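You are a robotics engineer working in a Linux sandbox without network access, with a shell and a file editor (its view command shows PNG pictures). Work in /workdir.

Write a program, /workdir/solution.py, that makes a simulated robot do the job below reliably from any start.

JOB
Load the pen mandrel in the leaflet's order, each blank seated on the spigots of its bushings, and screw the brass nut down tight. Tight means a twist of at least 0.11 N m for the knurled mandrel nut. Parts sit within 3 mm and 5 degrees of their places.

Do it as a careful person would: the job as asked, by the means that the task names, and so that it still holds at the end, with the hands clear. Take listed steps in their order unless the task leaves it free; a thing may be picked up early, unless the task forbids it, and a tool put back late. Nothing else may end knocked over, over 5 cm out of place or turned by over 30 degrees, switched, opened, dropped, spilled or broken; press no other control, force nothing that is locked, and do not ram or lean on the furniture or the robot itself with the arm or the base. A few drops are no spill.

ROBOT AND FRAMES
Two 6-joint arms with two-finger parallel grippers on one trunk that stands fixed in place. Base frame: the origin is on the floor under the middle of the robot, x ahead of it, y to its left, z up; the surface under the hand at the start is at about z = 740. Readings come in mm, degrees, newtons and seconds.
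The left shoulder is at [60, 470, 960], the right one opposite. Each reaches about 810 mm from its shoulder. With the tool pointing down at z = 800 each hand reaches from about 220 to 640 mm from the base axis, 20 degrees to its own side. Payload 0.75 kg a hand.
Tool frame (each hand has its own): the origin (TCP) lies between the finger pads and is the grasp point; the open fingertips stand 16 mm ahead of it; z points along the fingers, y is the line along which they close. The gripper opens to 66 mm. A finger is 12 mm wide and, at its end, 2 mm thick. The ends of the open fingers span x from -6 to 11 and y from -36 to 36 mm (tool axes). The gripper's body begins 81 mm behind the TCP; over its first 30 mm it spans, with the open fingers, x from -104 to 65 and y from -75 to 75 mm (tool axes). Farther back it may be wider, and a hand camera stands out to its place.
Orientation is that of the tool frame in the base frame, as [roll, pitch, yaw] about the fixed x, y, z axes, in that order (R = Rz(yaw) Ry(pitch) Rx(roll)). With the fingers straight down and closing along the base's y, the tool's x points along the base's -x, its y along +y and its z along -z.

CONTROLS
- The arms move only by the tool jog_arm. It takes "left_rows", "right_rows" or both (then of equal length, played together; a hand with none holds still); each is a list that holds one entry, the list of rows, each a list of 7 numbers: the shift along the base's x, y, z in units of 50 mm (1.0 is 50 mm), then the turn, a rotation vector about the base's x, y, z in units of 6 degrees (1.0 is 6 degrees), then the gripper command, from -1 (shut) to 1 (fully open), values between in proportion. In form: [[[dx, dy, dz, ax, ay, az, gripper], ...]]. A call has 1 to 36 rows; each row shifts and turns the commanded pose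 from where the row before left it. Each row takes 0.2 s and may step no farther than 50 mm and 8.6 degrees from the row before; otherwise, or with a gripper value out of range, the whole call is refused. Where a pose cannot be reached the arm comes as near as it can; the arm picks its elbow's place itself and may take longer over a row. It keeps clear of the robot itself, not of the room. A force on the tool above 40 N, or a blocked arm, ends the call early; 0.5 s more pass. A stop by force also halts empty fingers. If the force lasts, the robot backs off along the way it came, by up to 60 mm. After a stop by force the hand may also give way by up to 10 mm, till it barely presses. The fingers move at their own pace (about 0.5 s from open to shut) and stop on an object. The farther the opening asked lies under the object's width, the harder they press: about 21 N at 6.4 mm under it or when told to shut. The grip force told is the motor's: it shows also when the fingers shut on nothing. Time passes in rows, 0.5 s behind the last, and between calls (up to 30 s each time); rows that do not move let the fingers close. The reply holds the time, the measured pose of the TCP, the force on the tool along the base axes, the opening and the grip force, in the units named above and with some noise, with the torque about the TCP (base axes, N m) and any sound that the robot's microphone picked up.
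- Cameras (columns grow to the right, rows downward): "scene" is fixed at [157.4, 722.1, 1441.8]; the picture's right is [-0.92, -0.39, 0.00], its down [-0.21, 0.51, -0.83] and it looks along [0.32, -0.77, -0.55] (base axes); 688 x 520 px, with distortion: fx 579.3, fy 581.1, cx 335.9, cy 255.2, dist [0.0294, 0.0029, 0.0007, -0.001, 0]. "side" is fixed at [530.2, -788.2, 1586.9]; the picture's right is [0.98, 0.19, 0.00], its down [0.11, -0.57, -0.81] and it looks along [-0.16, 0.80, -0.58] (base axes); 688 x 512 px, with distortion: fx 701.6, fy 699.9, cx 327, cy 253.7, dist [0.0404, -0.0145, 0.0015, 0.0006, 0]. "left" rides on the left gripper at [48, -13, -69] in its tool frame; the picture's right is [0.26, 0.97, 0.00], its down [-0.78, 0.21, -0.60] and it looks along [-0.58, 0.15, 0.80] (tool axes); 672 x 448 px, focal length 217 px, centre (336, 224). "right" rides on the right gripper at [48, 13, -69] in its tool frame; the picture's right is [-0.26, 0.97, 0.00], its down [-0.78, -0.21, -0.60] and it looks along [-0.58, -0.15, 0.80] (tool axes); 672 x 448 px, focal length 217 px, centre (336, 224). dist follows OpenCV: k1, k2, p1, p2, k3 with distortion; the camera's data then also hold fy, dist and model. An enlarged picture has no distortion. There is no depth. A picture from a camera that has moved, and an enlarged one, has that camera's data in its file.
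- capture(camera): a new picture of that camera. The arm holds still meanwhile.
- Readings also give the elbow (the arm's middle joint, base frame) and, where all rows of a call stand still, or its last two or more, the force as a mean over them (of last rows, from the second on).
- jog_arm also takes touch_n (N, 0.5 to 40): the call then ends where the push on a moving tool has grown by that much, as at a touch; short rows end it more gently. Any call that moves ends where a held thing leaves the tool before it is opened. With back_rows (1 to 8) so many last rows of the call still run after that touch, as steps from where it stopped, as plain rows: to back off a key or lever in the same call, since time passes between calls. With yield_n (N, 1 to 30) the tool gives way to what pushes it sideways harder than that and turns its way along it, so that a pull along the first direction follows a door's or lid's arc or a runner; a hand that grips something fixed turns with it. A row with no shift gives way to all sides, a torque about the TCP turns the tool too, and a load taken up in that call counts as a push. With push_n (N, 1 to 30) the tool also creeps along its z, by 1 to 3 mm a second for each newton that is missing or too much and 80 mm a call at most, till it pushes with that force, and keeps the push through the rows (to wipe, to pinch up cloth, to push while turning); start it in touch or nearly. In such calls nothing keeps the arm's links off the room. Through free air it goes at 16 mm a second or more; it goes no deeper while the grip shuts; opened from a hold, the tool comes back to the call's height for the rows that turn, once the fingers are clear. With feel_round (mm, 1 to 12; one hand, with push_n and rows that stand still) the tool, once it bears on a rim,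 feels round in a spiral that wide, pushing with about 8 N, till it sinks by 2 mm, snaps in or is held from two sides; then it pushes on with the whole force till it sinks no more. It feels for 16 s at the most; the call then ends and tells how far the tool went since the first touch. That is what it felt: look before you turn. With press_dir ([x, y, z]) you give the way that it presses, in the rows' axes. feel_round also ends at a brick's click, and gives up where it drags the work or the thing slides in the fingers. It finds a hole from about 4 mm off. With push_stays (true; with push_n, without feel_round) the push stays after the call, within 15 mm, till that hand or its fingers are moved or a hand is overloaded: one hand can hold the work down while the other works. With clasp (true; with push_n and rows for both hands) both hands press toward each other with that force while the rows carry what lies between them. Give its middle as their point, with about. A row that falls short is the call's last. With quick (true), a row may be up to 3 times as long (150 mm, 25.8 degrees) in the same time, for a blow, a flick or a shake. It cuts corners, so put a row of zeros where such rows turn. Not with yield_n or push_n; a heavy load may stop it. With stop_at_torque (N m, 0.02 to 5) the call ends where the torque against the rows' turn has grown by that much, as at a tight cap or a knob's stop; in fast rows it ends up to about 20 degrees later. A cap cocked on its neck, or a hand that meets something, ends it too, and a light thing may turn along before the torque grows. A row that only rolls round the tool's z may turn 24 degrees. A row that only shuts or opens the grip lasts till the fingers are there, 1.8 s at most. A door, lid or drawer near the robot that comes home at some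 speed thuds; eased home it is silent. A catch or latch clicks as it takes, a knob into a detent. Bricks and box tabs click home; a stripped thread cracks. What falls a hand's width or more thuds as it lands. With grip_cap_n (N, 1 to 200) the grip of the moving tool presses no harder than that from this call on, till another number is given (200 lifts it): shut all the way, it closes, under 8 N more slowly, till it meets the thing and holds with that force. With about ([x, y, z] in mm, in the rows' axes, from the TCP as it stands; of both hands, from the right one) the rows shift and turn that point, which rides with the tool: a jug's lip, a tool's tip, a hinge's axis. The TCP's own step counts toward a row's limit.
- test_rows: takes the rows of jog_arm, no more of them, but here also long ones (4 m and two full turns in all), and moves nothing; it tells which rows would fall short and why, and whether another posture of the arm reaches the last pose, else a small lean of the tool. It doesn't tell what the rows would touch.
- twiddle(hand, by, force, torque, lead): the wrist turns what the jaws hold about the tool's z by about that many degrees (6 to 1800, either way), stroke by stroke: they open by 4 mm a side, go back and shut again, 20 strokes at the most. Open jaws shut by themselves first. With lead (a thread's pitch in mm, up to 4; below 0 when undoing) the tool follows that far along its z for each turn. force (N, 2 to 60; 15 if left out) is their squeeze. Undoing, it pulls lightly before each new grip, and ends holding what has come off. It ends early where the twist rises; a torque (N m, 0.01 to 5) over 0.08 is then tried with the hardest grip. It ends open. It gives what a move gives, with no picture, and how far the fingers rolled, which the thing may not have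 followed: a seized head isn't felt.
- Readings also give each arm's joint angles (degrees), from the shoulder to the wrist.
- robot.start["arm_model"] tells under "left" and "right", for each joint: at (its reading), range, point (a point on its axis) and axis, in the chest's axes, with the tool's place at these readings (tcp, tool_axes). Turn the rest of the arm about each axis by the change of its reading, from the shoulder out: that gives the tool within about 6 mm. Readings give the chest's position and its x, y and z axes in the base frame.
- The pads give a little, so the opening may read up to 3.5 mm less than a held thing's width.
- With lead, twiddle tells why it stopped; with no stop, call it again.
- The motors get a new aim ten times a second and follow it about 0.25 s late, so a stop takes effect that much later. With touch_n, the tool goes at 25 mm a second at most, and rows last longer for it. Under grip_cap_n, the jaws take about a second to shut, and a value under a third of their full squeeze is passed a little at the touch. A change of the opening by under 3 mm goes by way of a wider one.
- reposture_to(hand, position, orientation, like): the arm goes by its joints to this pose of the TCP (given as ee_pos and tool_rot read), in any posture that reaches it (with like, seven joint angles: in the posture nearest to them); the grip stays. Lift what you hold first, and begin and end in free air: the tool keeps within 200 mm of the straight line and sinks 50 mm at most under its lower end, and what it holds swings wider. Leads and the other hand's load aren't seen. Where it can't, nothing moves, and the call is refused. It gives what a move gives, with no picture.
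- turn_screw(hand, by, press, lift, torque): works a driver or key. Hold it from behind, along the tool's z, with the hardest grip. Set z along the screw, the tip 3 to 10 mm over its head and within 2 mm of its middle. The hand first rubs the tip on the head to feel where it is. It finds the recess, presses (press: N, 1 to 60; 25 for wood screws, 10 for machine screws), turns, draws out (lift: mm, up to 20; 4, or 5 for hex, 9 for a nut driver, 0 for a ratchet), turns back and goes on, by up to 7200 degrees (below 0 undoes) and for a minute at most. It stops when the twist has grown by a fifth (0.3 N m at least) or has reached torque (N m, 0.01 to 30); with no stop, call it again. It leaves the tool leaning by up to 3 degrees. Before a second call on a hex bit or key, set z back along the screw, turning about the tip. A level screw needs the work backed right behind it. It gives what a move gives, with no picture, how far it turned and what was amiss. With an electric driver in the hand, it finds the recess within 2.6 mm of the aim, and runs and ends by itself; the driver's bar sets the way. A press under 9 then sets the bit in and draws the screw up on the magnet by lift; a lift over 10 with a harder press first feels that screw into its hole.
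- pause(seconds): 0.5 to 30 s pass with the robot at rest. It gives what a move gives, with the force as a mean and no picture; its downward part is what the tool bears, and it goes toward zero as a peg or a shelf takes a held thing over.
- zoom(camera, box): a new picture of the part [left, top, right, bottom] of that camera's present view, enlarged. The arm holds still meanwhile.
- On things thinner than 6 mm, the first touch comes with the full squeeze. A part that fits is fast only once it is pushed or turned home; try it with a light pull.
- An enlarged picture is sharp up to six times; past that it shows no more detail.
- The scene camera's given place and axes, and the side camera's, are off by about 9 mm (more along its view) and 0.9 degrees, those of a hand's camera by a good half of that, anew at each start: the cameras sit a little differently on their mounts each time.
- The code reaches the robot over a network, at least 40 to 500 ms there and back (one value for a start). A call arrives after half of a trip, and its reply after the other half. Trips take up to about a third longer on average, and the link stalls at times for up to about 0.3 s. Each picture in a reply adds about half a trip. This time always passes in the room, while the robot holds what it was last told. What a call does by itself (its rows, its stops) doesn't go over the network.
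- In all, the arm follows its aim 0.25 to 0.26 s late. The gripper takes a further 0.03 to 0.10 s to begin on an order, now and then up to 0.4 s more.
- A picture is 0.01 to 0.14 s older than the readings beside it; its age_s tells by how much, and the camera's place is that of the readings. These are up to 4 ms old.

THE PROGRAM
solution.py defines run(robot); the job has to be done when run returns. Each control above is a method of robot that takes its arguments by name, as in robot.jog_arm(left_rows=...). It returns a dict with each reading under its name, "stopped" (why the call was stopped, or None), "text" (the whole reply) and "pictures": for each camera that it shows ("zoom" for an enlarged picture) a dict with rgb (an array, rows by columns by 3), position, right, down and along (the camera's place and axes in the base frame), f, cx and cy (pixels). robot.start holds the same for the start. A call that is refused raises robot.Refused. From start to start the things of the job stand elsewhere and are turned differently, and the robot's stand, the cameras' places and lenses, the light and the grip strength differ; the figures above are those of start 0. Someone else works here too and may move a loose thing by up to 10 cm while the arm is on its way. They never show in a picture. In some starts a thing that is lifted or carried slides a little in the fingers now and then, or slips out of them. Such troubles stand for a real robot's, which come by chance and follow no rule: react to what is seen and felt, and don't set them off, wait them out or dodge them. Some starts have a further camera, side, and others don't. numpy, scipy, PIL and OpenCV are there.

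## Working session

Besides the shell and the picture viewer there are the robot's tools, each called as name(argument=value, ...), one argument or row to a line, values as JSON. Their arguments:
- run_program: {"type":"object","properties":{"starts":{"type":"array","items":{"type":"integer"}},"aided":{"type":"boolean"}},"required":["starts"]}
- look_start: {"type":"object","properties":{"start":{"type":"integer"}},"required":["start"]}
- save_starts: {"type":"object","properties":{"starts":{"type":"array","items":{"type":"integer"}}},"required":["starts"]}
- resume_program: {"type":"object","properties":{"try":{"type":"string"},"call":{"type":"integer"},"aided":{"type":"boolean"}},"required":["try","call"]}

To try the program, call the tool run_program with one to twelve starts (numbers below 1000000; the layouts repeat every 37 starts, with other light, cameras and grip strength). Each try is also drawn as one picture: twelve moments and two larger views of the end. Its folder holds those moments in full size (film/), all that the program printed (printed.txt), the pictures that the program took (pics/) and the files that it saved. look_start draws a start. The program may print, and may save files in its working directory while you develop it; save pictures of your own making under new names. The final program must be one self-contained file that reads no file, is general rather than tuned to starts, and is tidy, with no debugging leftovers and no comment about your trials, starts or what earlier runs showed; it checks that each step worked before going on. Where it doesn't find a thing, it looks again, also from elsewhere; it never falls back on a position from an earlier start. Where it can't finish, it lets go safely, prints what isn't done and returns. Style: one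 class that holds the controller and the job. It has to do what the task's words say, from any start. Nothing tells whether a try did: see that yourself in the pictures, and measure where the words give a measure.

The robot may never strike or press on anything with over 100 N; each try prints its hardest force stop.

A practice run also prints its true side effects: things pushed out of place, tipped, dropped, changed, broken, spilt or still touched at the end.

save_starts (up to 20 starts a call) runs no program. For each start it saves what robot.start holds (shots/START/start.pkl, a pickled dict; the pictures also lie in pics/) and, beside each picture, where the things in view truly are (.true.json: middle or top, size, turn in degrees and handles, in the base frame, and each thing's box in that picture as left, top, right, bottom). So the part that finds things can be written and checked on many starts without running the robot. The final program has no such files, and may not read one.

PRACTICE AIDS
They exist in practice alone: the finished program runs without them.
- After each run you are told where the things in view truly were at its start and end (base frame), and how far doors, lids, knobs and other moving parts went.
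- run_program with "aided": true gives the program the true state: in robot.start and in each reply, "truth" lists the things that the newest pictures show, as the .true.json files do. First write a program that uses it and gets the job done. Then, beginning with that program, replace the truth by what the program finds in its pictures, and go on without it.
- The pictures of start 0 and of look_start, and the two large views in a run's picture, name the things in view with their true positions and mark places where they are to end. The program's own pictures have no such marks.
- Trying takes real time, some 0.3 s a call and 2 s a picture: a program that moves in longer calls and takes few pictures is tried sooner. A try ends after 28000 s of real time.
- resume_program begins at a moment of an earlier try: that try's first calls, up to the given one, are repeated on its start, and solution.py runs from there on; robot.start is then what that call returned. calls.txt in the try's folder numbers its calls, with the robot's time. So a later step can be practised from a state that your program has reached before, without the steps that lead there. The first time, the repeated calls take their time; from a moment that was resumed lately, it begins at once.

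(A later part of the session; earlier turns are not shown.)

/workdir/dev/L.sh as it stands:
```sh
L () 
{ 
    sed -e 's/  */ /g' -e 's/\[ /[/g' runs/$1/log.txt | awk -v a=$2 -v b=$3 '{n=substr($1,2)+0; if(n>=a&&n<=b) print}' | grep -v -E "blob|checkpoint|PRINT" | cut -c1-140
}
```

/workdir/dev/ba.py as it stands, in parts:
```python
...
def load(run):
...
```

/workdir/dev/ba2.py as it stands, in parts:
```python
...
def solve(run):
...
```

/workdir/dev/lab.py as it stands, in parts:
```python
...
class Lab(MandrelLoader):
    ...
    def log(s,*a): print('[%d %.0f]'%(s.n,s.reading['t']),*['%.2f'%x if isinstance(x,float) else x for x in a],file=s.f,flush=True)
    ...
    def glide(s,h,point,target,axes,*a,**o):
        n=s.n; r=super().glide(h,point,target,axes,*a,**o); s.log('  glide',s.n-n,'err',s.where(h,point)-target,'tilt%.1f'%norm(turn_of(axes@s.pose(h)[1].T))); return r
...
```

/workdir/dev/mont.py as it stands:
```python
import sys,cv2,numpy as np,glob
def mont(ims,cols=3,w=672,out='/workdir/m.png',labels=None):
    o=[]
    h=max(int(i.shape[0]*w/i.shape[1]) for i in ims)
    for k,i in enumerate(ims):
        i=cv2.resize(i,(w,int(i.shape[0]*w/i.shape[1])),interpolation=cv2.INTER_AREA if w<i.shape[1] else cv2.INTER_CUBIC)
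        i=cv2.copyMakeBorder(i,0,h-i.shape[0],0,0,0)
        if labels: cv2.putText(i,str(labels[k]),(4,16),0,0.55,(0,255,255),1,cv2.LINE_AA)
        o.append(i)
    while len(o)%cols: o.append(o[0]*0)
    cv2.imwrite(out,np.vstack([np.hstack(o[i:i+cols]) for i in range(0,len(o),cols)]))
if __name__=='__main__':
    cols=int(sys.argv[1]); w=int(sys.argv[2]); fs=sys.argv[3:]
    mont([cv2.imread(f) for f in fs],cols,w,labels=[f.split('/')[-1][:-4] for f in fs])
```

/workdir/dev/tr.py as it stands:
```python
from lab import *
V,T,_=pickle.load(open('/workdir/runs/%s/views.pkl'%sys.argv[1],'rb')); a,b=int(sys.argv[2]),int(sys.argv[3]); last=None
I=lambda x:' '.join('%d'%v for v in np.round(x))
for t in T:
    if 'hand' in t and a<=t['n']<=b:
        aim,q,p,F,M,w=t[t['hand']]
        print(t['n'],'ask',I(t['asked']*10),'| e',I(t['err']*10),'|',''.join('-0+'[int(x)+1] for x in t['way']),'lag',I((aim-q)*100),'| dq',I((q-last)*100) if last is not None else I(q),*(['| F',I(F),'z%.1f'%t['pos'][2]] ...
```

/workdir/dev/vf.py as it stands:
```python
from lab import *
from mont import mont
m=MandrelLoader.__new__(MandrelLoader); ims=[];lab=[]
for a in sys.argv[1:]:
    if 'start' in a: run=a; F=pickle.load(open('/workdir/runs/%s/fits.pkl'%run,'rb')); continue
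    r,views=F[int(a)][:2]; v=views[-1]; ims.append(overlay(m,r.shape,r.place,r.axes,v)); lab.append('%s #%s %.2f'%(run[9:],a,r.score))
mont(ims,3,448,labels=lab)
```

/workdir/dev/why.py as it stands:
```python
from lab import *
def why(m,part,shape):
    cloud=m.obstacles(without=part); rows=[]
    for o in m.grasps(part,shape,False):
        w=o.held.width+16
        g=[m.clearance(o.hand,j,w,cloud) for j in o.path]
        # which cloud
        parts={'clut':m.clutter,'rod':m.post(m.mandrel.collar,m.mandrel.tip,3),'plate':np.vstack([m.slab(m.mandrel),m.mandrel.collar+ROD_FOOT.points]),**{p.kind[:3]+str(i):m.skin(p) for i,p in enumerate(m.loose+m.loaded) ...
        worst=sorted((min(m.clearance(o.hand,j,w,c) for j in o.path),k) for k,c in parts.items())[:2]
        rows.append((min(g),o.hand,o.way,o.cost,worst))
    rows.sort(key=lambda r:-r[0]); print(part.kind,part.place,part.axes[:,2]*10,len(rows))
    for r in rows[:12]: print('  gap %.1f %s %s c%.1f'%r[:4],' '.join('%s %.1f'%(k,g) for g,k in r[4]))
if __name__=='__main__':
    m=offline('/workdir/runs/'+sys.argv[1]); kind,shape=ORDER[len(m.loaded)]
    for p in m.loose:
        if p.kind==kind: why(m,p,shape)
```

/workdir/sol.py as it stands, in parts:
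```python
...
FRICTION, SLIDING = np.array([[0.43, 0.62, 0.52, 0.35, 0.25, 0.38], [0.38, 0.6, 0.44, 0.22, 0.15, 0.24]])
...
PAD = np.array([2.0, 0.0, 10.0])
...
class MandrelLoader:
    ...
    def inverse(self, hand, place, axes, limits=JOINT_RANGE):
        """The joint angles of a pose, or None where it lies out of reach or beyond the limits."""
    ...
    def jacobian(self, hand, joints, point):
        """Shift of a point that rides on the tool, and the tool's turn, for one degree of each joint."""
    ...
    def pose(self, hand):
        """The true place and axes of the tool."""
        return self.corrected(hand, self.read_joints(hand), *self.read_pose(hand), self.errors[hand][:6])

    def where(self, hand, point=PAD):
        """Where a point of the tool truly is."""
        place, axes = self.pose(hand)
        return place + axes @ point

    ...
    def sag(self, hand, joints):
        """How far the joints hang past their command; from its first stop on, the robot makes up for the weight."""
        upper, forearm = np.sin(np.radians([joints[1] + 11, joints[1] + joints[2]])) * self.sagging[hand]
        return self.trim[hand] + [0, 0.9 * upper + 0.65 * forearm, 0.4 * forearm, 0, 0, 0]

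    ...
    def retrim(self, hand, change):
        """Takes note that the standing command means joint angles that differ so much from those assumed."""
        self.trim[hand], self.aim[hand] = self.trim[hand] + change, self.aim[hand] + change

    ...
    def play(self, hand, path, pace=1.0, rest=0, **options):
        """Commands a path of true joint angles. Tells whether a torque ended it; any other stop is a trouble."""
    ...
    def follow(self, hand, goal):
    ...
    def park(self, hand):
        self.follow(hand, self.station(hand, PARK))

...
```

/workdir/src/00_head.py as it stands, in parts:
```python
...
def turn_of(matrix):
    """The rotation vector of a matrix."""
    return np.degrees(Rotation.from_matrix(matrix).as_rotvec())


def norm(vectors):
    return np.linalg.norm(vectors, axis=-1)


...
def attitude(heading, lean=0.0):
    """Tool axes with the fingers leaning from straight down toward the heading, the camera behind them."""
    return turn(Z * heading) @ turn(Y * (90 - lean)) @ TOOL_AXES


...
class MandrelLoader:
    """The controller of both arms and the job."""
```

View /workdir/m.png

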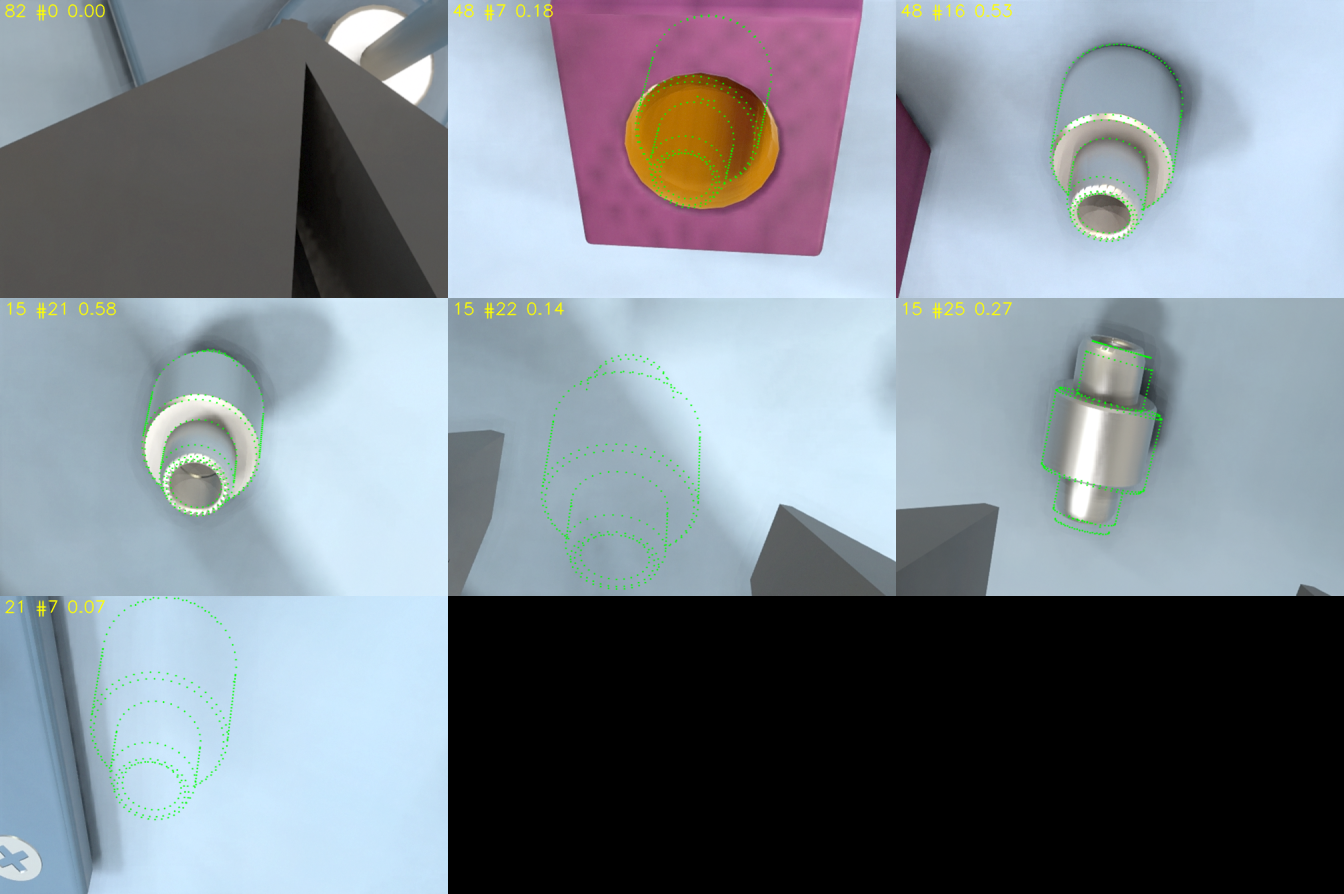

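```bash
cd /workdir; . dev/L.sh; L 038_start123 120 139; L 038_start123 895 923;  L 038_start123 1100 1133; cd dev; python3 tr.py 038_start123 908 923 F | cut -c1-150;  python3 vf.py 038_start123 21 22 038_start24 42; python3 why.py 038_start21/state_p4.pkl | cut -c1-150 | head -8
```

```text
[123 222] glide 6 err [0.5 0.1 -1.8] tilt0.7
[126 224] glide 3 err [-0.4 -0.8 -0.4] tilt0.5
[126 224] feel True 9 err [-0.4 -0.8 -8.4] stall 0 F [-0.9, 3.0, 1.6] rimz 939.23
[136 233] glide 10 err [0.4 0.5 0.2] tilt1.1
[137 234] SAYS jog_arm ['heard: thud']
[138 234] fit#6 seen_on_rod 1 sc 0.53 sz0.1 d [-0.3 -0.4 -0.5] tilt1.0 tool [32.1 -4.1 94.1]
[139 236] PLAN end bushing left (270, 35, 0) 0.66 up1.0
[895 1043] fit#45 seen_on_rod 1 sc 0.67 sz-0.1 d [0.5 0.5 -1.2] tilt0.2 tool [5.1 -0.6 23.5]
[896 1045] PLAN spacer left (270, 15, 0) 1.27 up1.0
[898 1050] fit#46 refit 1 sc 0.81 sz-0.1 d [0.3 -0.6 -0.9] tilt0.2 tool [18.6 -2.8 70.1]
[904 1056] glide 6 err [-0.3 2.1 2.4] tilt0.8
[905 1056] fit#47 refit 2 sc 0.78 sz0.2 d [0.2 -0.4 -0.5] tilt0.2 tool [5.4 0.6 33. ]
[923 1072] glide 18 err [1.2 -3.2 7.7] tilt1.0
[923 1072] TROUBLE in advance Runtime the fingers met something on their way down to the spacer
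[1101 1312] glide 9 err [-0.2 0.7 0.4] tilt0.6
[1108 1318] glide 7 err [0.3 0.5 0.2] tilt0.6
[1108 1318] feel True 16 err [0.3 0.5 -7.8] stall 2 2.44 F [-3.8, 3.6, 0.4] rimz 939.58
[1109 1319] glide 1 err [-0.2 -0.1 -2.9] tilt0.7
[1111 1320] fit#63 seen_on_rod 1 sc 0.68 sz0.0 d [0. 0.1 -0.8] tilt0.4 tool [0.4 -0.3 17.2]
[1112 1322] PLAN nut left (330, 35, 0) 2.92 up1.0
[1114 1327] fit#64 refit 1 sc 0.75 sz-0.0 d [-0. -0.8 -0.4] tilt0.4 tool [33.8 2.3 55.6]
[1133 1344] glide 19 err [1. -1.9 13.6] tilt1.4
[1133 1344] TROUBLE in advance Runtime the fingers met something on their way down to the nut
908 ask 0 4 -30 | e 6 -17 31 | 0+0+-0 lag -11 102 28 35 2 1 | dq -60 60 47 -9 60 34 | F 1 0 2 z766.8
909 ask -6 17 -30 | e 10 -7 28 | 00++-0 lag -10 38 71 17 -34 3 | dq 0 -13 26 28 -7 -3 | F 3 -4 1 z766.6
910 ask -10 7 -30 | e -16 20 -44 | 00+--0 lag -10 8 10 -7 -4 10 | dq 0 17 108 -36 -70 -6 | F 4 -8 -2 z759.2
911 ask 16 -20 -30 | e -13 4 16 | 0+00-+ lag -10 61 54 3 -92 39 | dq 0 33 -33 -17 -26 -1 | F -6 10 3 z757.8
912 ask 13 -4 -30 | e 8 4 22 | 0+0+-+ lag -6 68 55 -24 -75 42 | dq -3 23 -34 70 -6 8 | F -4 8 3 z757.0
913 ask -8 -4 -30 | e -11 -7 12 | 0+0--0 lag -10 48 67 30 -86 -2 | dq 4 43 -46 -83 29 18 | F -6 11 0 z755.2
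914 ask 11 7 -30 | e 8 0 14 | 0+0+-0 lag -8 56 61 -12 -79 28 | dq -3 31 -40 73 13 -31 | F -5 11 3 z753.7
915 ask -8 0 -30 | e -1 -21 27 | 0+0--+ lag -7 59 68 10 -65 15 | dq -1 31 -47 -54 1 24 | F -6 11 2 z753.3
916 ask 1 21 -30 | e -9 -3 14 | 0+0++0 lag -6 63 42 45 -27 -7 | dq -1 21 -22 14 65 22 | F -6 11 2 z751.7
917 ask 9 3 -22 | e 13 -25 21 | 0+0+-- lag -7 35 108 38 -36 -12 | dq 1 47 -87 23 -9 -26 | F -2 6 3 z751.6
918 ask -13 25 -22 | e 15 -6 18 | 0+0++0 lag -5 74 28 -13 27 1 | dq -2 2 -7 48 50 -16 | F -3 5 1 z751.2
919 ask -15 6 -19 | e 3 -14 56 | 000-+0 lag -8 40 62 -1 -22 -10 | dq 3 -15 -41 -48 75 11 | F -1 1 0 z754.9
920 ask -3 14 -30 | e 17 -21 30 | 00++-+ lag -4 20 110 -2 -29 41 | dq -4 5 -8 37 -32 -3 | F 2 -2 0 z754.9
921 ask -17 21 -30 | e 8 -20 31 | 00+-00 lag -4 12 135 -16 -48 6 | dq 0 8 -20 -21 38 9 | F -5 10 0 z755.0
922 ask -8 20 -30 | e 14 -12 32 | 0+0++0 lag -5 52 101 2 -44 16 | dq 1 34 -80 33 88 -9 | F -6 12 2 z755.2
923 ask -14 12 -30 | e 12 -32 40 | 0+0-+0 lag -4 85 36 -4 57 20 | dq -1 2 -16 -36 -24 -5 | F -7 12 2 z756.2
yellow blank [561.9  47.4 764.9] [ 0.  0. 10.] 5
  gap 0.7 left (270, 22, 0) c0.6 rod 0.7 pur7 14.8
  gap -11.9 left (270, 30, 0) c0.0 rod -11.9 pur7 0.7
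  gap -20.4 left (270, 35, 0) c0.3 rod -20.4 mid8 -0.0
  gap -23.6 left (270, -140, 0) c1.0 rod -23.6 mid8 -12.5
  gap -23.6 left (270, 40, 0) c0.9 rod -23.6 mid8 -3.0
```

View /workdir/m.png

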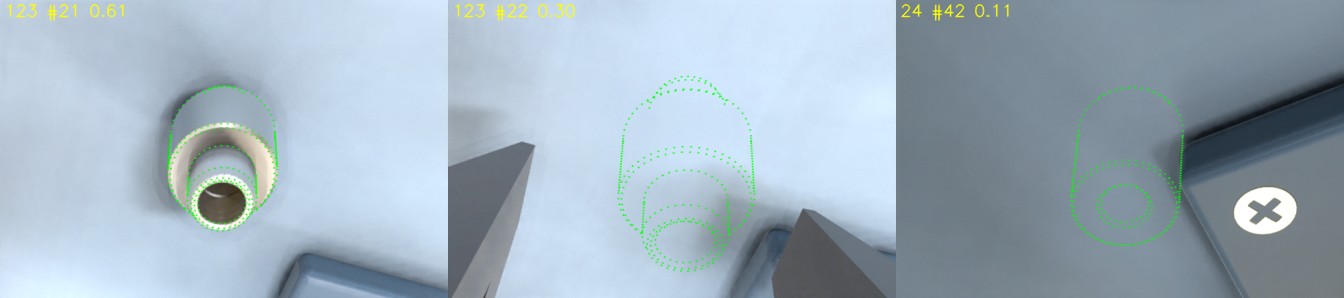

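```bash
cd /workdir; grep -E "STOCK" runs/038_start123/log.txt | sed 's/  */ /g' | cut -c1-200; . dev/L.sh; L 038_start123 994 1020 | grep -v STOCK | head -7; L 038_start123 1191 1215 | grep -v STOCK| head -8; cd dev; cat > t47.py <<'E'
from lab import *
V,T,_=pickle.load(open('/workdir/runs/%s/views.pkl'%sys.argv[1],'rb')); a,b=int(sys.argv[2]),int(sys.argv[3])
for t in T:
    if 'hand' in t and a<=t['n']<=b:
        aim,q,p,F,M,w=t[t['hand']]; print(t['n'],q,np.round((aim-q)*100).astype(int),p,np.round(F).astype(int))
E
python3 t47.py 038_start123 906 914; python3 t47.py 038_start123 1115 1133 | awk 'NR%2==1'
```

```text
[79 157] STOCK mi[345 52 751] ye[329 207 760] sp[237 336 744] nu[ 403 -113 749] pu[421 36 765] en[441 338 748] sp[346 -80 747] wa[312 -32 768] en[407 -32 767]
[550 710] STOCK mi[408 39 751] ye[329 207 760] nu[ 403 -113 749] sp[346 -80 748] en[407 -32 767] wa[312 -32 768]
[994 1206] STOCK nu[ 403 -113 749] sp[347 -80 748] wa[309 -32 769]
[1191 1464] STOCK nu[ 403 -114 749]
[994 1206] rod [398.3 117.6 940. ] 488.52
[994 1206] RECOVERED 6
[994 1206] PLAN spacer left (270, 15, 0) 1.22 up1.0
[996 1216] fit#50 refit 1 sc 0.81 sz-0.1 d [0.1 -0.7 -1.4] tilt0.1 tool [17.6 -3.4 70. ]
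[1006 1224] glide 10 err [-0.8 1.6 -0.8] tilt0.6
[1007 1224] fit#51 refit 2 sc 0.77 sz0.0 d [-0.1 -0.2 -0.3] tilt0.2 tool [5.6 0.9 29.5]
[1015 1232] glide 8 err [-1.1 0.5 0.6] tilt1.1
[1191 1464] rod [398.5 117.3 939.6] 488.82
[1191 1464] RECOVERED 8
[1191 1464] PLAN nut left (330, 35, 0) 2.89 up1.0
[1193 1472] fit#66 refit 1 sc 0.75 sz-0.1 d [0.7 -0.7 -0.9] tilt0.5 tool [35.9 -2.1 57.2]
[1212 1489] glide 19 err [0.6 -1.1 5.3] tilt1.2
[1213 1489] fit#67 refit 2 sc 0.72 sz-0.0 d [-0. -0.1 -0.1] tilt0.5 tool [17.7 0.7 30.6]
906 [-60.   60.1  47.1  -9.   60.7  33.7] [ -9  54  32 -20 -92  17] [345.9 -80.5 766.6] [-6 12  2]
907 [-60.   60.1  47.   -9.1  60.3  33.9] [-12  84  30  -4 -64  -1] [346.9 -81.9 766.7] [-2  4  2]
908 [-60.   60.2  46.9  -9.1  59.9  33.9] [-11 102  28  35   2   1] [347.5 -83.2 766.8] [1 0 2]
909 [-60.   60.1  47.2  -8.8  59.9  33.8] [-10  38  71  17 -34   3] [347.9 -82.1 766.6] [ 3 -4  1]
910 [-60.   60.2  48.2  -9.2  59.2  33.8] [-10   8  10  -7  -4  10] [345.3 -79.5 759.2] [ 4 -8 -2]
911 [-60.   60.5  47.9  -9.3  58.9  33.8] [-10  61  54   3 -92  39] [345.6 -81.1 757.8] [-6 10  3]
912 [-60.   60.8  47.6  -8.6  58.8  33.8] [ -6  68  55 -24 -75  42] [347.7 -81.1 757. ] [-4  8  3]
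913 [-60.   61.2  47.1  -9.5  59.1  34. ] [-10  48  67  30 -86  -2] [345.8 -82.2 755.2] [-6 11  0]
914 [-60.   61.5  46.7  -8.7  59.3  33.7] [ -8  56  61 -12 -79  28] [347.7 -81.5 753.7] [-5 11  3]
1115 [-65.5  60.1  46.4  27.5  46.7 -49.1] [ 15 -27 111  50 -43 -78] [ 403.7 -115.8  801.5] [ 2 -4  1]
1117 [-65.5  61.9  45.4  27.9  46.4 -50.1] [ 13  53  46  13   7 -26] [ 404.5 -115.6  787. ] [-5 10  3]
1119 [-65.5  63.   44.2  27.9  47.1 -50.7] [ 13  38  81 -16  -1  -4] [ 405.2 -115.2  781.3] [-5 12  2]
1121 [-65.5  64.   42.6  27.2  47.8 -50.4] [ 13  47 106 -18  14 -11] [ 405.1 -117.3  778.9] [-5 13  2]
1123 [-65.4  64.8  40.7  26.2  49.4 -49.4] [ 11  42 142  -1 -16 -28] [ 404.9 -117.9  779. ] [-6 13  2]
1125 [-65.4  65.9  37.5  25.6  52.  -49.1] [ 10  19 210 -44 -25  23] [ 406.8 -119.2  783.2] [-6 14  2]
1127 [-65.5  64.5  39.5  26.1  50.5 -49.3] [ 14 -56 156 -14  17  33] [ 406.3 -119.9  788.3] [  6 -15  -4]
1129 [-65.4  64.1  40.3  25.9  50.8 -49.2] [   9 -105  193   23  -81    1] [ 405.4 -116.7  787.1] [  6 -15  -4]
1131 [-65.4  63.4  42.4  26.1  49.2 -49.4] [  8 -61  67  54  -4 -38] [ 403.6 -115.5  783.8] [  6 -15  -5]
1133 [-65.4  63.4  42.8  26.9  48.3 -50.2] [ 12 -28 142 -20 -58   6] [ 404.5 -116.1  782.4] [ 2 -3 -1]
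```

View /workdir/runs/038_start123/film.png

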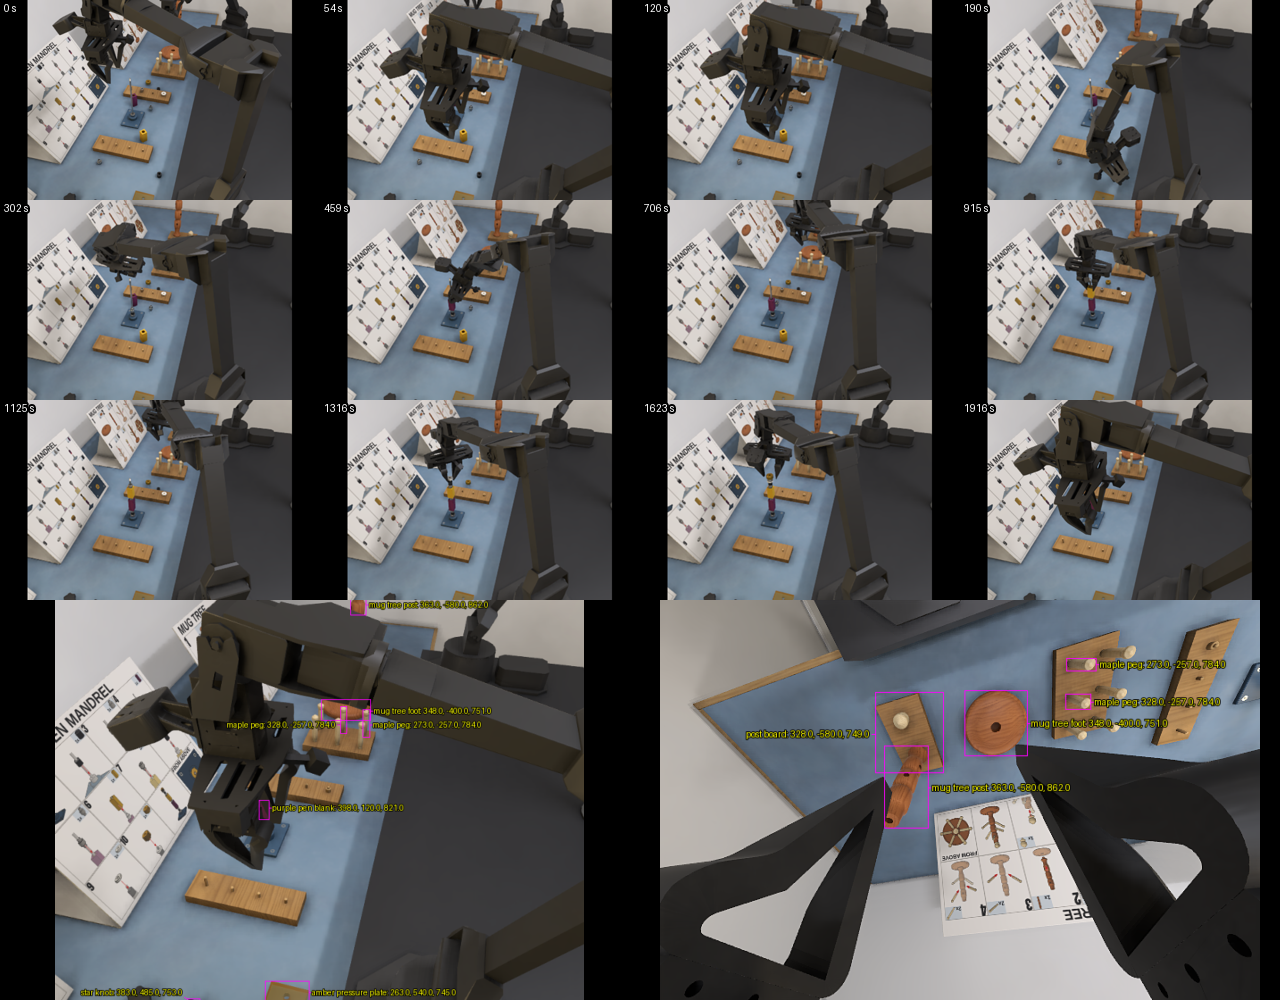

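```bash
cd /workdir/dev; cat > t48.py <<'E'
from lab import *
import glob,re
for pat in('03[67]','038'):
  R=[]; G=[]
  for d in sorted(glob.glob('/workdir/runs/%s_start*'%pat)):
    V,T,_=pickle.load(open(d+'/views.pkl','rb'))
    G+=[int(x) for x in re.findall(r'glide (\d+)',open(d+'/log.txt').read())]
    for a,t in zip(T,T[1:]):
        if 'hand' in t and t['n']==a['n']+1:
            aim,q,p,F,M,w=t[t['hand']]; dq=q-a[t['hand']][1]; R.append(np.r_[q[2],dq,t['way'],aim-q,t['err'],t['asked']])
  R=np.array(R); dq,way,lag=R[:,1:7],R[:,7:13],R[:,13:19]
  print(pat,len(R),'glide steps',np.mean(G).round(2),np.percentile(G,[50,90]))
  for lo,hi in((30,50),(50,60),(60,75),(75,170)):
    s=(R[:,0]>=lo)&(R[:,0]<hi); odd=(np.abs(dq)>.25)&(dq*way<=0)
    print('  j3',lo,hi,s.sum(),'odd%',np.round(100*odd[s].mean(0)).astype(int),'latmiss',np.round(10*np.percentile(norm(R[s][:,19:21]),[50,90])))
  for j in range(6):
    go=(dq[:,j]*way[:,j]>.15); print('   j%d'%(j+1),'lag going',np.round(100*np.percentile((lag[:,j]*way[:,j])[go],[10,50,90])),'stuck%%%d'%(100*((dq[:,j]*way[:,j]<.06)&(way[:,j]!=0)).sum()/(way[:,j]!=0).sum()),end=';')
  print()
E
python3 t48.py | cut -c1-330
```

```text
03[67] 8615 glide steps 6.61 [ 6. 11.]
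  j3 30 50 281 odd% [ 0  7 14  5  3  3] latmiss [11. 23.]
  j3 50 60 966 odd% [0 1 6 2 5 2] latmiss [10. 21.]
  j3 60 75 3118 odd% [0 0 4 2 3 1] latmiss [ 9. 19.]
  j3 75 170 4250 odd% [0 1 2 2 2 1] latmiss [ 9. 18.]
   j1 lag going [23. 45. 60.] stuck%7;   j2 lag going [44. 63. 87.] stuck%9;   j3 lag going [17. 56. 91.] stuck%8;   j4 lag going [-10.  19.  50.] stuck%8;   j5 lag going [-15.  19.  52.] stuck%9;   j6 lag going [-1. 32. 66.] stuck%14;
038 7235 glide steps 6.31 [ 6. 11.]
  j3 30 50 472 odd% [ 0  3 13  3  5  2] latmiss [ 9. 23.]
  j3 50 60 970 odd% [0 1 5 3 4 3] latmiss [ 9. 22.]
  j3 60 75 1650 odd% [0 1 5 2 3 1] latmiss [ 8. 18.]
  j3 75 170 4143 odd% [0 0 2 2 2 1] latmiss [ 7. 17.]
   j1 lag going [ 26.  42. 102.] stuck%7;   j2 lag going [43. 62. 87.] stuck%11;   j3 lag going [16. 51. 87.] stuck%10;   j4 lag going [-12.  15.  45.] stuck%16;   j5 lag going [-18.  13.  47.] stuck%12;   j6 lag going [-8. 22. 57.] stuck%21;
```

```bash
cd /workdir; sed -n '906,912p' runs/038_start123/calls.txt | cut -c1-260
```

```text
906 1056.8 s jog_arm
907 1057.6 s jog_arm
908 1058.6 s jog_arm
909 1059.4 s jog_arm
910 1060.4 s jog_arm
911 1061.2 s jog_arm
912 1062.1 s jog_arm
```

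```bash
cd /workdir; cat > dev/exp20.py <<'E'
from lab import *
class Exp(MandrelLoader):
    mode=0
    def nudge(self, hand, point, target, axes, care=1.0):
        joints, creep = self.joints(hand), self.creep[hand]
        weights = np.array([2.0, 2.0, 1.0, 1.0, 1.0, 0.5])
        slopes = self.jacobian(hand, joints, point) * weights[:, None]
        miss = np.r_[target - self.where(hand, point), turn_of(axes @ self.pose(hand)[1].T)] * weights
        options = []
        for used in product((False, True), repeat=3):
            columns = slopes * np.r_[used, 1, 1, 1]
            step = np.linalg.solve(columns.T @ columns + 0.3 * np.eye(6), columns.T @ miss)
            jumps = np.where(step * creep.moved > 0.02, 0.08, 0.22)[:3] * used * norm(slopes.T)[:3]
            options.append((np.sum((miss - slopes @ step) ** 2) + care * np.sum(jumps ** 2), step))
        step = min(options, key=lambda option: option[0])[1]
        way = np.sign(step) * (np.abs(step) > 0.07)
        creep.extra *= way == creep.way
        resting = np.clip(self.aim[hand] - joints, -0.4 * FRICTION, 0.4 * FRICTION)
        lead = way * (np.maximum(np.abs(step) + SLIDING, FRICTION) + creep.extra)
        goal=joints + np.where(way == 0, resting, lead)
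        self.play(hand, [goal] if self.mode<3 else [(goal+self.aim[hand])/2,goal])
        after = self.joints(hand); cmd=self.aim[hand]-self.sag(hand,self.aim[hand])
        creep.moved, creep.way = after - joints, way
        going = creep.moved * way > np.maximum(0.1, 0.5 * np.abs(step))
        if self.mode==0: r=going * 0.6 * (after + way * SLIDING - self.aim[hand])
        else:
            slid=np.sign(creep.moved)*(going|(np.abs(creep.moved)>0.2))
            r=np.abs(slid)*(after+slid*SLIDING-self.aim[hand])
            r=0.5*r if self.mode==1 else np.clip(0.4*r,-.25,.25)
        self.retrim(hand,r)
        creep.extra = ~going * np.minimum(creep.extra + 0.3 * FRICTION, 2 * FRICTION)
        self.T.append(dict(mode=self.mode,case=self.case,q=after,dq=after-joints,cmd=cmd,step=step,way=way,err=self.where(hand,point)-target,trim=self.trim[hand].copy()))
def main(robot):
    m=Exp(robot); m.T=[]; G=[]; m.park('right')
    for case,(x,y,z,hd,lean) in enumerate([(346,-80,880,270,15),(403,-113,880,330,35),(400,120,990,310,10)]):
        for rep in range(2):
          for mode in range(4):
            m.mode,m.case=mode,case; R=attitude(hd,lean); p=np.array([x,y,z],float)
            m.follow('left',m.inverse('left',p+[-40,60,70],R)); m.follow('left',m.inverse('left',p+50*Z,R))
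            for h,st,w in((18,5,2.5),(0,3,1.0)):
                n=len(m.T); tg=p+R@PAD+h*Z+[1,-1,0]; m.glide('left',PAD,tg,R,step=st,within=w); G.append((mode,case,h,len(m.T)-n,*(m.where('left')-tg)))
    pickle.dump((m.T,G),open('exp.pkl','wb'))
E
cat > solution.py <<'E'
import sys; sys.path[:0]=['/workdir','/workdir/dev']
def run(robot):
    import exp20; exp20.main(robot)
E
cd dev; python3 -c "
from lab import *
m=MandrelLoader.__new__(MandrelLoader)
for x,y,z,hd,lean in [(346,-80,880,270,15),(403,-113,880,330,35),(400,120,990,310,10)]:
  for d in ([0,0,0],[0,0,50],[-40,60,70]): print(m.inverse('left',np.array([x,y,z],float)+d,attitude(hd,lean)))
"
```

```text
[-60.1  52.9  41.   -7.7  73.2  31.3]
None
[-60.7  31.1  67.3  -7.8  68.7  31.3]
[-65.1  55.8  41.   23.5  55.7 -43.7]
None
[-66.4  33.5  68.8  25.8  51.3 -47.9]
[-45.5  19.4  77.7  -0.8  73.    4.7]
[-45.5  18.9  68.7  -0.8  82.4   4.5]
[-43.5   4.5  85.1  -1.1  80.5   6.6]
```

```bash
cd /workdir; sed -i 's/(346,-80,880,270,15),(403,-113,880,330,35)/(339,-66,880,270,15),(396,-99,880,330,35)/' dev/exp20.py; cd dev; python3 -c "
from lab import *
m=MandrelLoader.__new__(MandrelLoader)
for x,y,z,hd,lean in [(339,-66,880,270,15),(396,-99,880,330,35)]:
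  for d in ([0,0,0],[0,0,50],[-40,60,70]): print(m.inverse('left',np.array([x,y,z],float)+d,attitude(hd,lean)))
"
```

```text
[-60.1  47.8  50.7  -8.   68.6  32. ]
[-60.1  46.6  43.4  -7.6  77.1  30.8]
[-60.6  27.7  72.9  -8.   66.5  31.7]
[-65.2  50.7  50.8  25.   51.4 -46.2]
[-65.2  48.6  45.2  22.8  58.5 -42.4]
[-66.5  30.2  74.4  26.7  49.2 -49.4]
```

run_program(
  starts=[123,48],
)

```text
start 123: the program ran to its end; ended at 477 s after 437 calls; force stops 0; side effects: none; picture: runs/039_start123/film.png
truly, at the start (base frame, mm): black spacer middle [237.0, 337.0, 747.0], turned 49.0 degrees; end bushing middle [440.0, 340.0, 749.0], turned 84.0 degrees; purple pen blank middle [420.0, 39.0, 766.0], turned -43.0 degrees; middle bushing middle [344.0, 54.0, 752.0], turned -23.0 degrees; yellow pen blank middle [328.0, 208.0, 762.0], turned 137.0 degrees; end bushing middle [407.0, -30.0, 767.0], turned -90.0 degrees; black spacer middle [346.0, -78.0, 747.0], turned -5.0 degrees; nylon washer middle [311.0, -30.0, 768.0], turned -90.0 degrees; knurled mandrel nut middle [403.0, -112.0, 748.0], turned -109.0 degrees; left peg board middle [383.0, 270.0, 760.0], turned -90.0 degrees; maple peg middle [273.0, -203.0, 784.0], turned -90.0 degrees; maple peg middle [328.0, -203.0, 784.0], turned -90.0 degrees; right peg board middle [383.0, -30.0, 760.0], turned -90.0 degrees; maple peg middle [383.0, -203.0, 784.0], turned -90.0 degrees; maple peg middle [273.0, -257.0, 784.0], turned -90.0 degrees; maple peg middle [328.0, -257.0, 784.0], turned -90.0 degrees
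truly, at the end (base frame, mm): black spacer middle [237.0, 337.0, 747.0], turned 49.0 degrees; end bushing middle [440.0, 340.0, 749.0], turned 84.0 degrees; purple pen blank middle [420.0, 39.0, 766.0], turned -43.0 degrees; middle bushing middle [344.0, 54.0, 752.0], turned -23.0 degrees; yellow pen blank middle [328.0, 208.0, 762.0], turned 137.0 degrees; end bushing middle [407.0, -30.0, 767.0], turned -90.0 degrees; black spacer middle [346.0, -78.0, 747.0], turned -5.0 degrees; nylon washer middle [311.0, -30.0, 768.0], turned -90.0 degrees; knurled mandrel nut middle [403.0, -112.0, 748.0], turned -109.0 degrees; right peg board middle [383.0, -30.0, 760.0], turned -90.0 degrees; left peg board middle [383.0, 270.0, 760.0], turned -90.0 degrees; mug tree post middle [363.0, -580.0, 862.0], turned -90.0 degrees; leaflet middle [660.0, 169.0, 873.0], turned -89.0 degrees; mug tree foot middle [348.0, -400.0, 751.0], turned -90.0 degrees; maple peg middle [383.0, -203.0, 784.0], turned -90.0 degrees; maple peg middle [273.0, -257.0, 784.0], turned -90.0 degrees

start 48: the program ran to its end; ended at 514 s after 429 calls; force stops 0; side effects: none; picture: runs/039_start48/film.png
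truly, at the start (base frame, mm): black spacer middle [308.0, 268.0, 765.0], turned 59.0 degrees; end bushing middle [478.0, 30.0, 749.0], turned -109.0 degrees; purple pen blank middle [438.0, 27.0, 766.0], turned 108.0 degrees; middle bushing middle [517.0, -36.0, 752.0], turned -92.0 degrees; yellow pen blank middle [308.0, 91.0, 762.0], turned -27.0 degrees; end bushing middle [341.0, -46.0, 767.0], turned -87.0 degrees; black spacer middle [316.0, 152.0, 747.0], turned -88.0 degrees; nylon washer middle [245.0, -51.0, 768.0], turned -87.0 degrees; knurled mandrel nut middle [415.0, 225.0, 748.0], turned -25.0 degrees; mug tree post middle [363.0, -580.0, 862.0], turned -90.0 degrees; star knob middle [383.0, 485.0, 753.0], turned -90.0 degrees; star knob middle [463.0, 485.0, 753.0], turned -90.0 degrees; left peg board middle [392.0, 320.0, 760.0], turned -75.0 degrees; amber pressure plate middle [263.0, 540.0, 745.0], turned -90.0 degrees; mug tree foot middle [348.0, -400.0, 751.0], turned -90.0 degrees; post board middle [328.0, -580.0, 749.0], turned -90.0 degrees
truly, at the end (base frame, mm): black spacer middle [308.0, 268.0, 765.0], turned 59.0 degrees; end bushing middle [478.0, 30.0, 749.0], turned -109.0 degrees; purple pen blank middle [438.0, 27.0, 766.0], turned 108.0 degrees; middle bushing middle [517.0, -36.0, 752.0], turned -92.0 degrees; yellow pen blank middle [308.0, 91.0, 762.0], turned -27.0 degrees; end bushing middle [341.0, -46.0, 767.0], turned -87.0 degrees; black spacer middle [316.0, 152.0, 747.0], turned -88.0 degrees; nylon washer middle [245.0, -51.0, 768.0], turned -87.0 degrees; knurled mandrel nut middle [415.0, 225.0, 748.0], turned -25.0 degrees; mug tree post middle [363.0, -580.0, 862.0], turned -90.0 degrees; right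 peg board middle [317.0, -48.0, 760.0], turned -87.0 degrees; left peg board middle [392.0, 320.0, 760.0], turned -75.0 degrees; leaflet middle [679.0, 218.0, 873.0], turned -93.0 degrees; mug tree foot middle [348.0, -400.0, 751.0], turned -90.0 degrees; maple peg middle [273.0, -257.0, 784.0], turned -90.0 degrees; maple peg middle [383.0, -203.0, 784.0], turned -90.0 degrees
```

```bash
cd /workdir/dev; cat > t49.py <<'E'
from lab import *
T=[];G=[]
for s in(123,48):
    t,g=pickle.load(open('/workdir/runs/%s_start%d/exp.pkl'%(sys.argv[1],s),'rb')); T+=t; G+=g
G=np.array(G)
for mode in sorted(set(G[:,0])):
    g=G[G[:,0]==mode]; E=np.array([t['err'] for t in T if t['mode']==mode])
    print(mode,'steps',[g[g[:,1]==c][:,3].mean().round(1).item() for c in range(3)],'lat rms %.2f'%np.sqrt((E[:,:2]**2).sum(1).mean()),'z rms %.2f'%E[:,2].std(),'max %.1f'%np.abs(E).max())
I=lambda x:' '.join('%4d'%v for v in np.round(x*100))
for t in T[:30]: print(t['mode'],''.join('-0+'[int(x)+1] for x in t['way']),'lag',I(t['cmd']-t['q'])[5:25],'| dq',I(t['dq'])[5:25],'| st',I(t['step'])[5:25])
E
python3 t49.py 039 | cut -c1-150
```

```text
0.0 steps [8.5, 9.6, 8.1] lat rms 1.07 z rms 2.03 max 6.7
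1.0 steps [7.9, 8.4, 7.2] lat rms 1.10 z rms 2.05 max 6.6
2.0 steps [7.9, 9.0, 7.5] lat rms 1.12 z rms 2.22 max 6.9
3.0 steps [7.5, 6.4, 8.0] lat rms 1.04 z rms 2.01 max 9.9
0 0+0+-- lag  -80  -39   -4  -68  | dq   71  -29   70  -60  | st   54    0   53 -113 
0 0+0--- lag  -72  -52  -39  -34  | dq   49   13  -15  -54  | st   51    0   -9  -41 
0 00+0-- lag -117   -9  -19  -18  | dq   10  100  -13 -115  | st    0   94   -2  -94 
0 00++-- lag -115  -21   -2    3  | dq   -3  106   19 -115  | st    0   92   10  -86 
0 00+--+ lag -121   56  -39  -45  | dq    6   22  -23  -50  | st    0   94  -18  -87 
0 00+0-+ lag -119   50  -22  -56  | dq   -1   39  -11  -32  | st    0   89    4  -57 
0 00++-+ lag -126   92   12 -113  | dq    7   14    5   -2  | st    0   90    9  -68 
0 00+0-0 lag -119   50   -8  -83  | dq   -8   74    3  -57  | st    0   92    5  -87 
0 00+0-0 lag -116   58   -8  -86  | dq   -3   45    0  -78  | st    0   79    2  -95 
0 00+0-0 lag -122   21   -6  -58  | dq    6   75   -2  -58  | st    0   52   -3  -37 
0 00+--0 lag -123   62  -35 -100  | dq    1   27  -19  -41  | st    0   59   -8  -75 
0 00+0-0 lag -119   38  -29  -87  | dq   -4   64    0  -62  | st    0   56    6  -62 
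0 00++-0 lag -118    9    5  -47  | dq   -1   84   15 -116  | st    0   58    8  -76 
0 00+--+ lag -129   47  -22  -74  | dq   11   29  -32  -47  | st    0   57  -16  -58 
0 0+0+00 lag  -78   -3    8  -39  | dq   33   15   21  -26  | st   28    0   10    5 
0 0+0-00 lag  -96   23  -41  -60  | dq   36  -25   -5   15  | st   16    0  -11    3 
1 0+0+-- lag -111   -6   23  -59  | dq   79  -18   39  -14  | st   50    0   41  -54 
1 0+00-- lag -130   27  -21  -66  | dq   83  -46   36    0  | st   50    0    5  -40 
1 00+--0 lag -135    5  -21   -6  | dq  -14  151  -61 -127  | st    0   96  -39  -98 
1 00++-0 lag -145  -19   25  -11  | dq   -3  146    8 -126  | st    0   95   21 -123 
1 00+0-0 lag -155    3    5  -37  | dq    6  104   -2 -134  | st    0  101    3 -159 
1 00+0-+ lag -160   21   -5  -56  | dq    5   43    9  -66  | st    0   59   -4  -98 
1 00+--+ lag -154   24  -33  -41  | dq   -6   49  -13  -83  | st    0   60   -9  -83 
1 00+0-+ lag -149   43  -27  -49  | dq   -6   31    3  -39  | st    0   56   -6  -48 
1 00+--+ lag -160   74  -44  -64  | dq   11   12   -1  -23  | st    0   55  -10  -42 
1 00+--+ lag -157   61  -47  -71  | dq   -3   40  -10  -21  | st    0   55  -13  -37 
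1 00+0-0 lag -163    9   -3  -25  | dq    6   94  -21 -101  | st    0   57   -1  -64 
1 00++-- lag -154   56  -26  -71  | dq   -9   29   68  -48  | st    0   57   16  -75 
1 00+--0 lag -156    1  -22  -23  | dq    3  100  -76  -96  | st    0   60  -54  -61 
1 00++-0 lag -156   56  -29  -74  | dq    0    2   60  -25  | st    0   37   20  -59 
```

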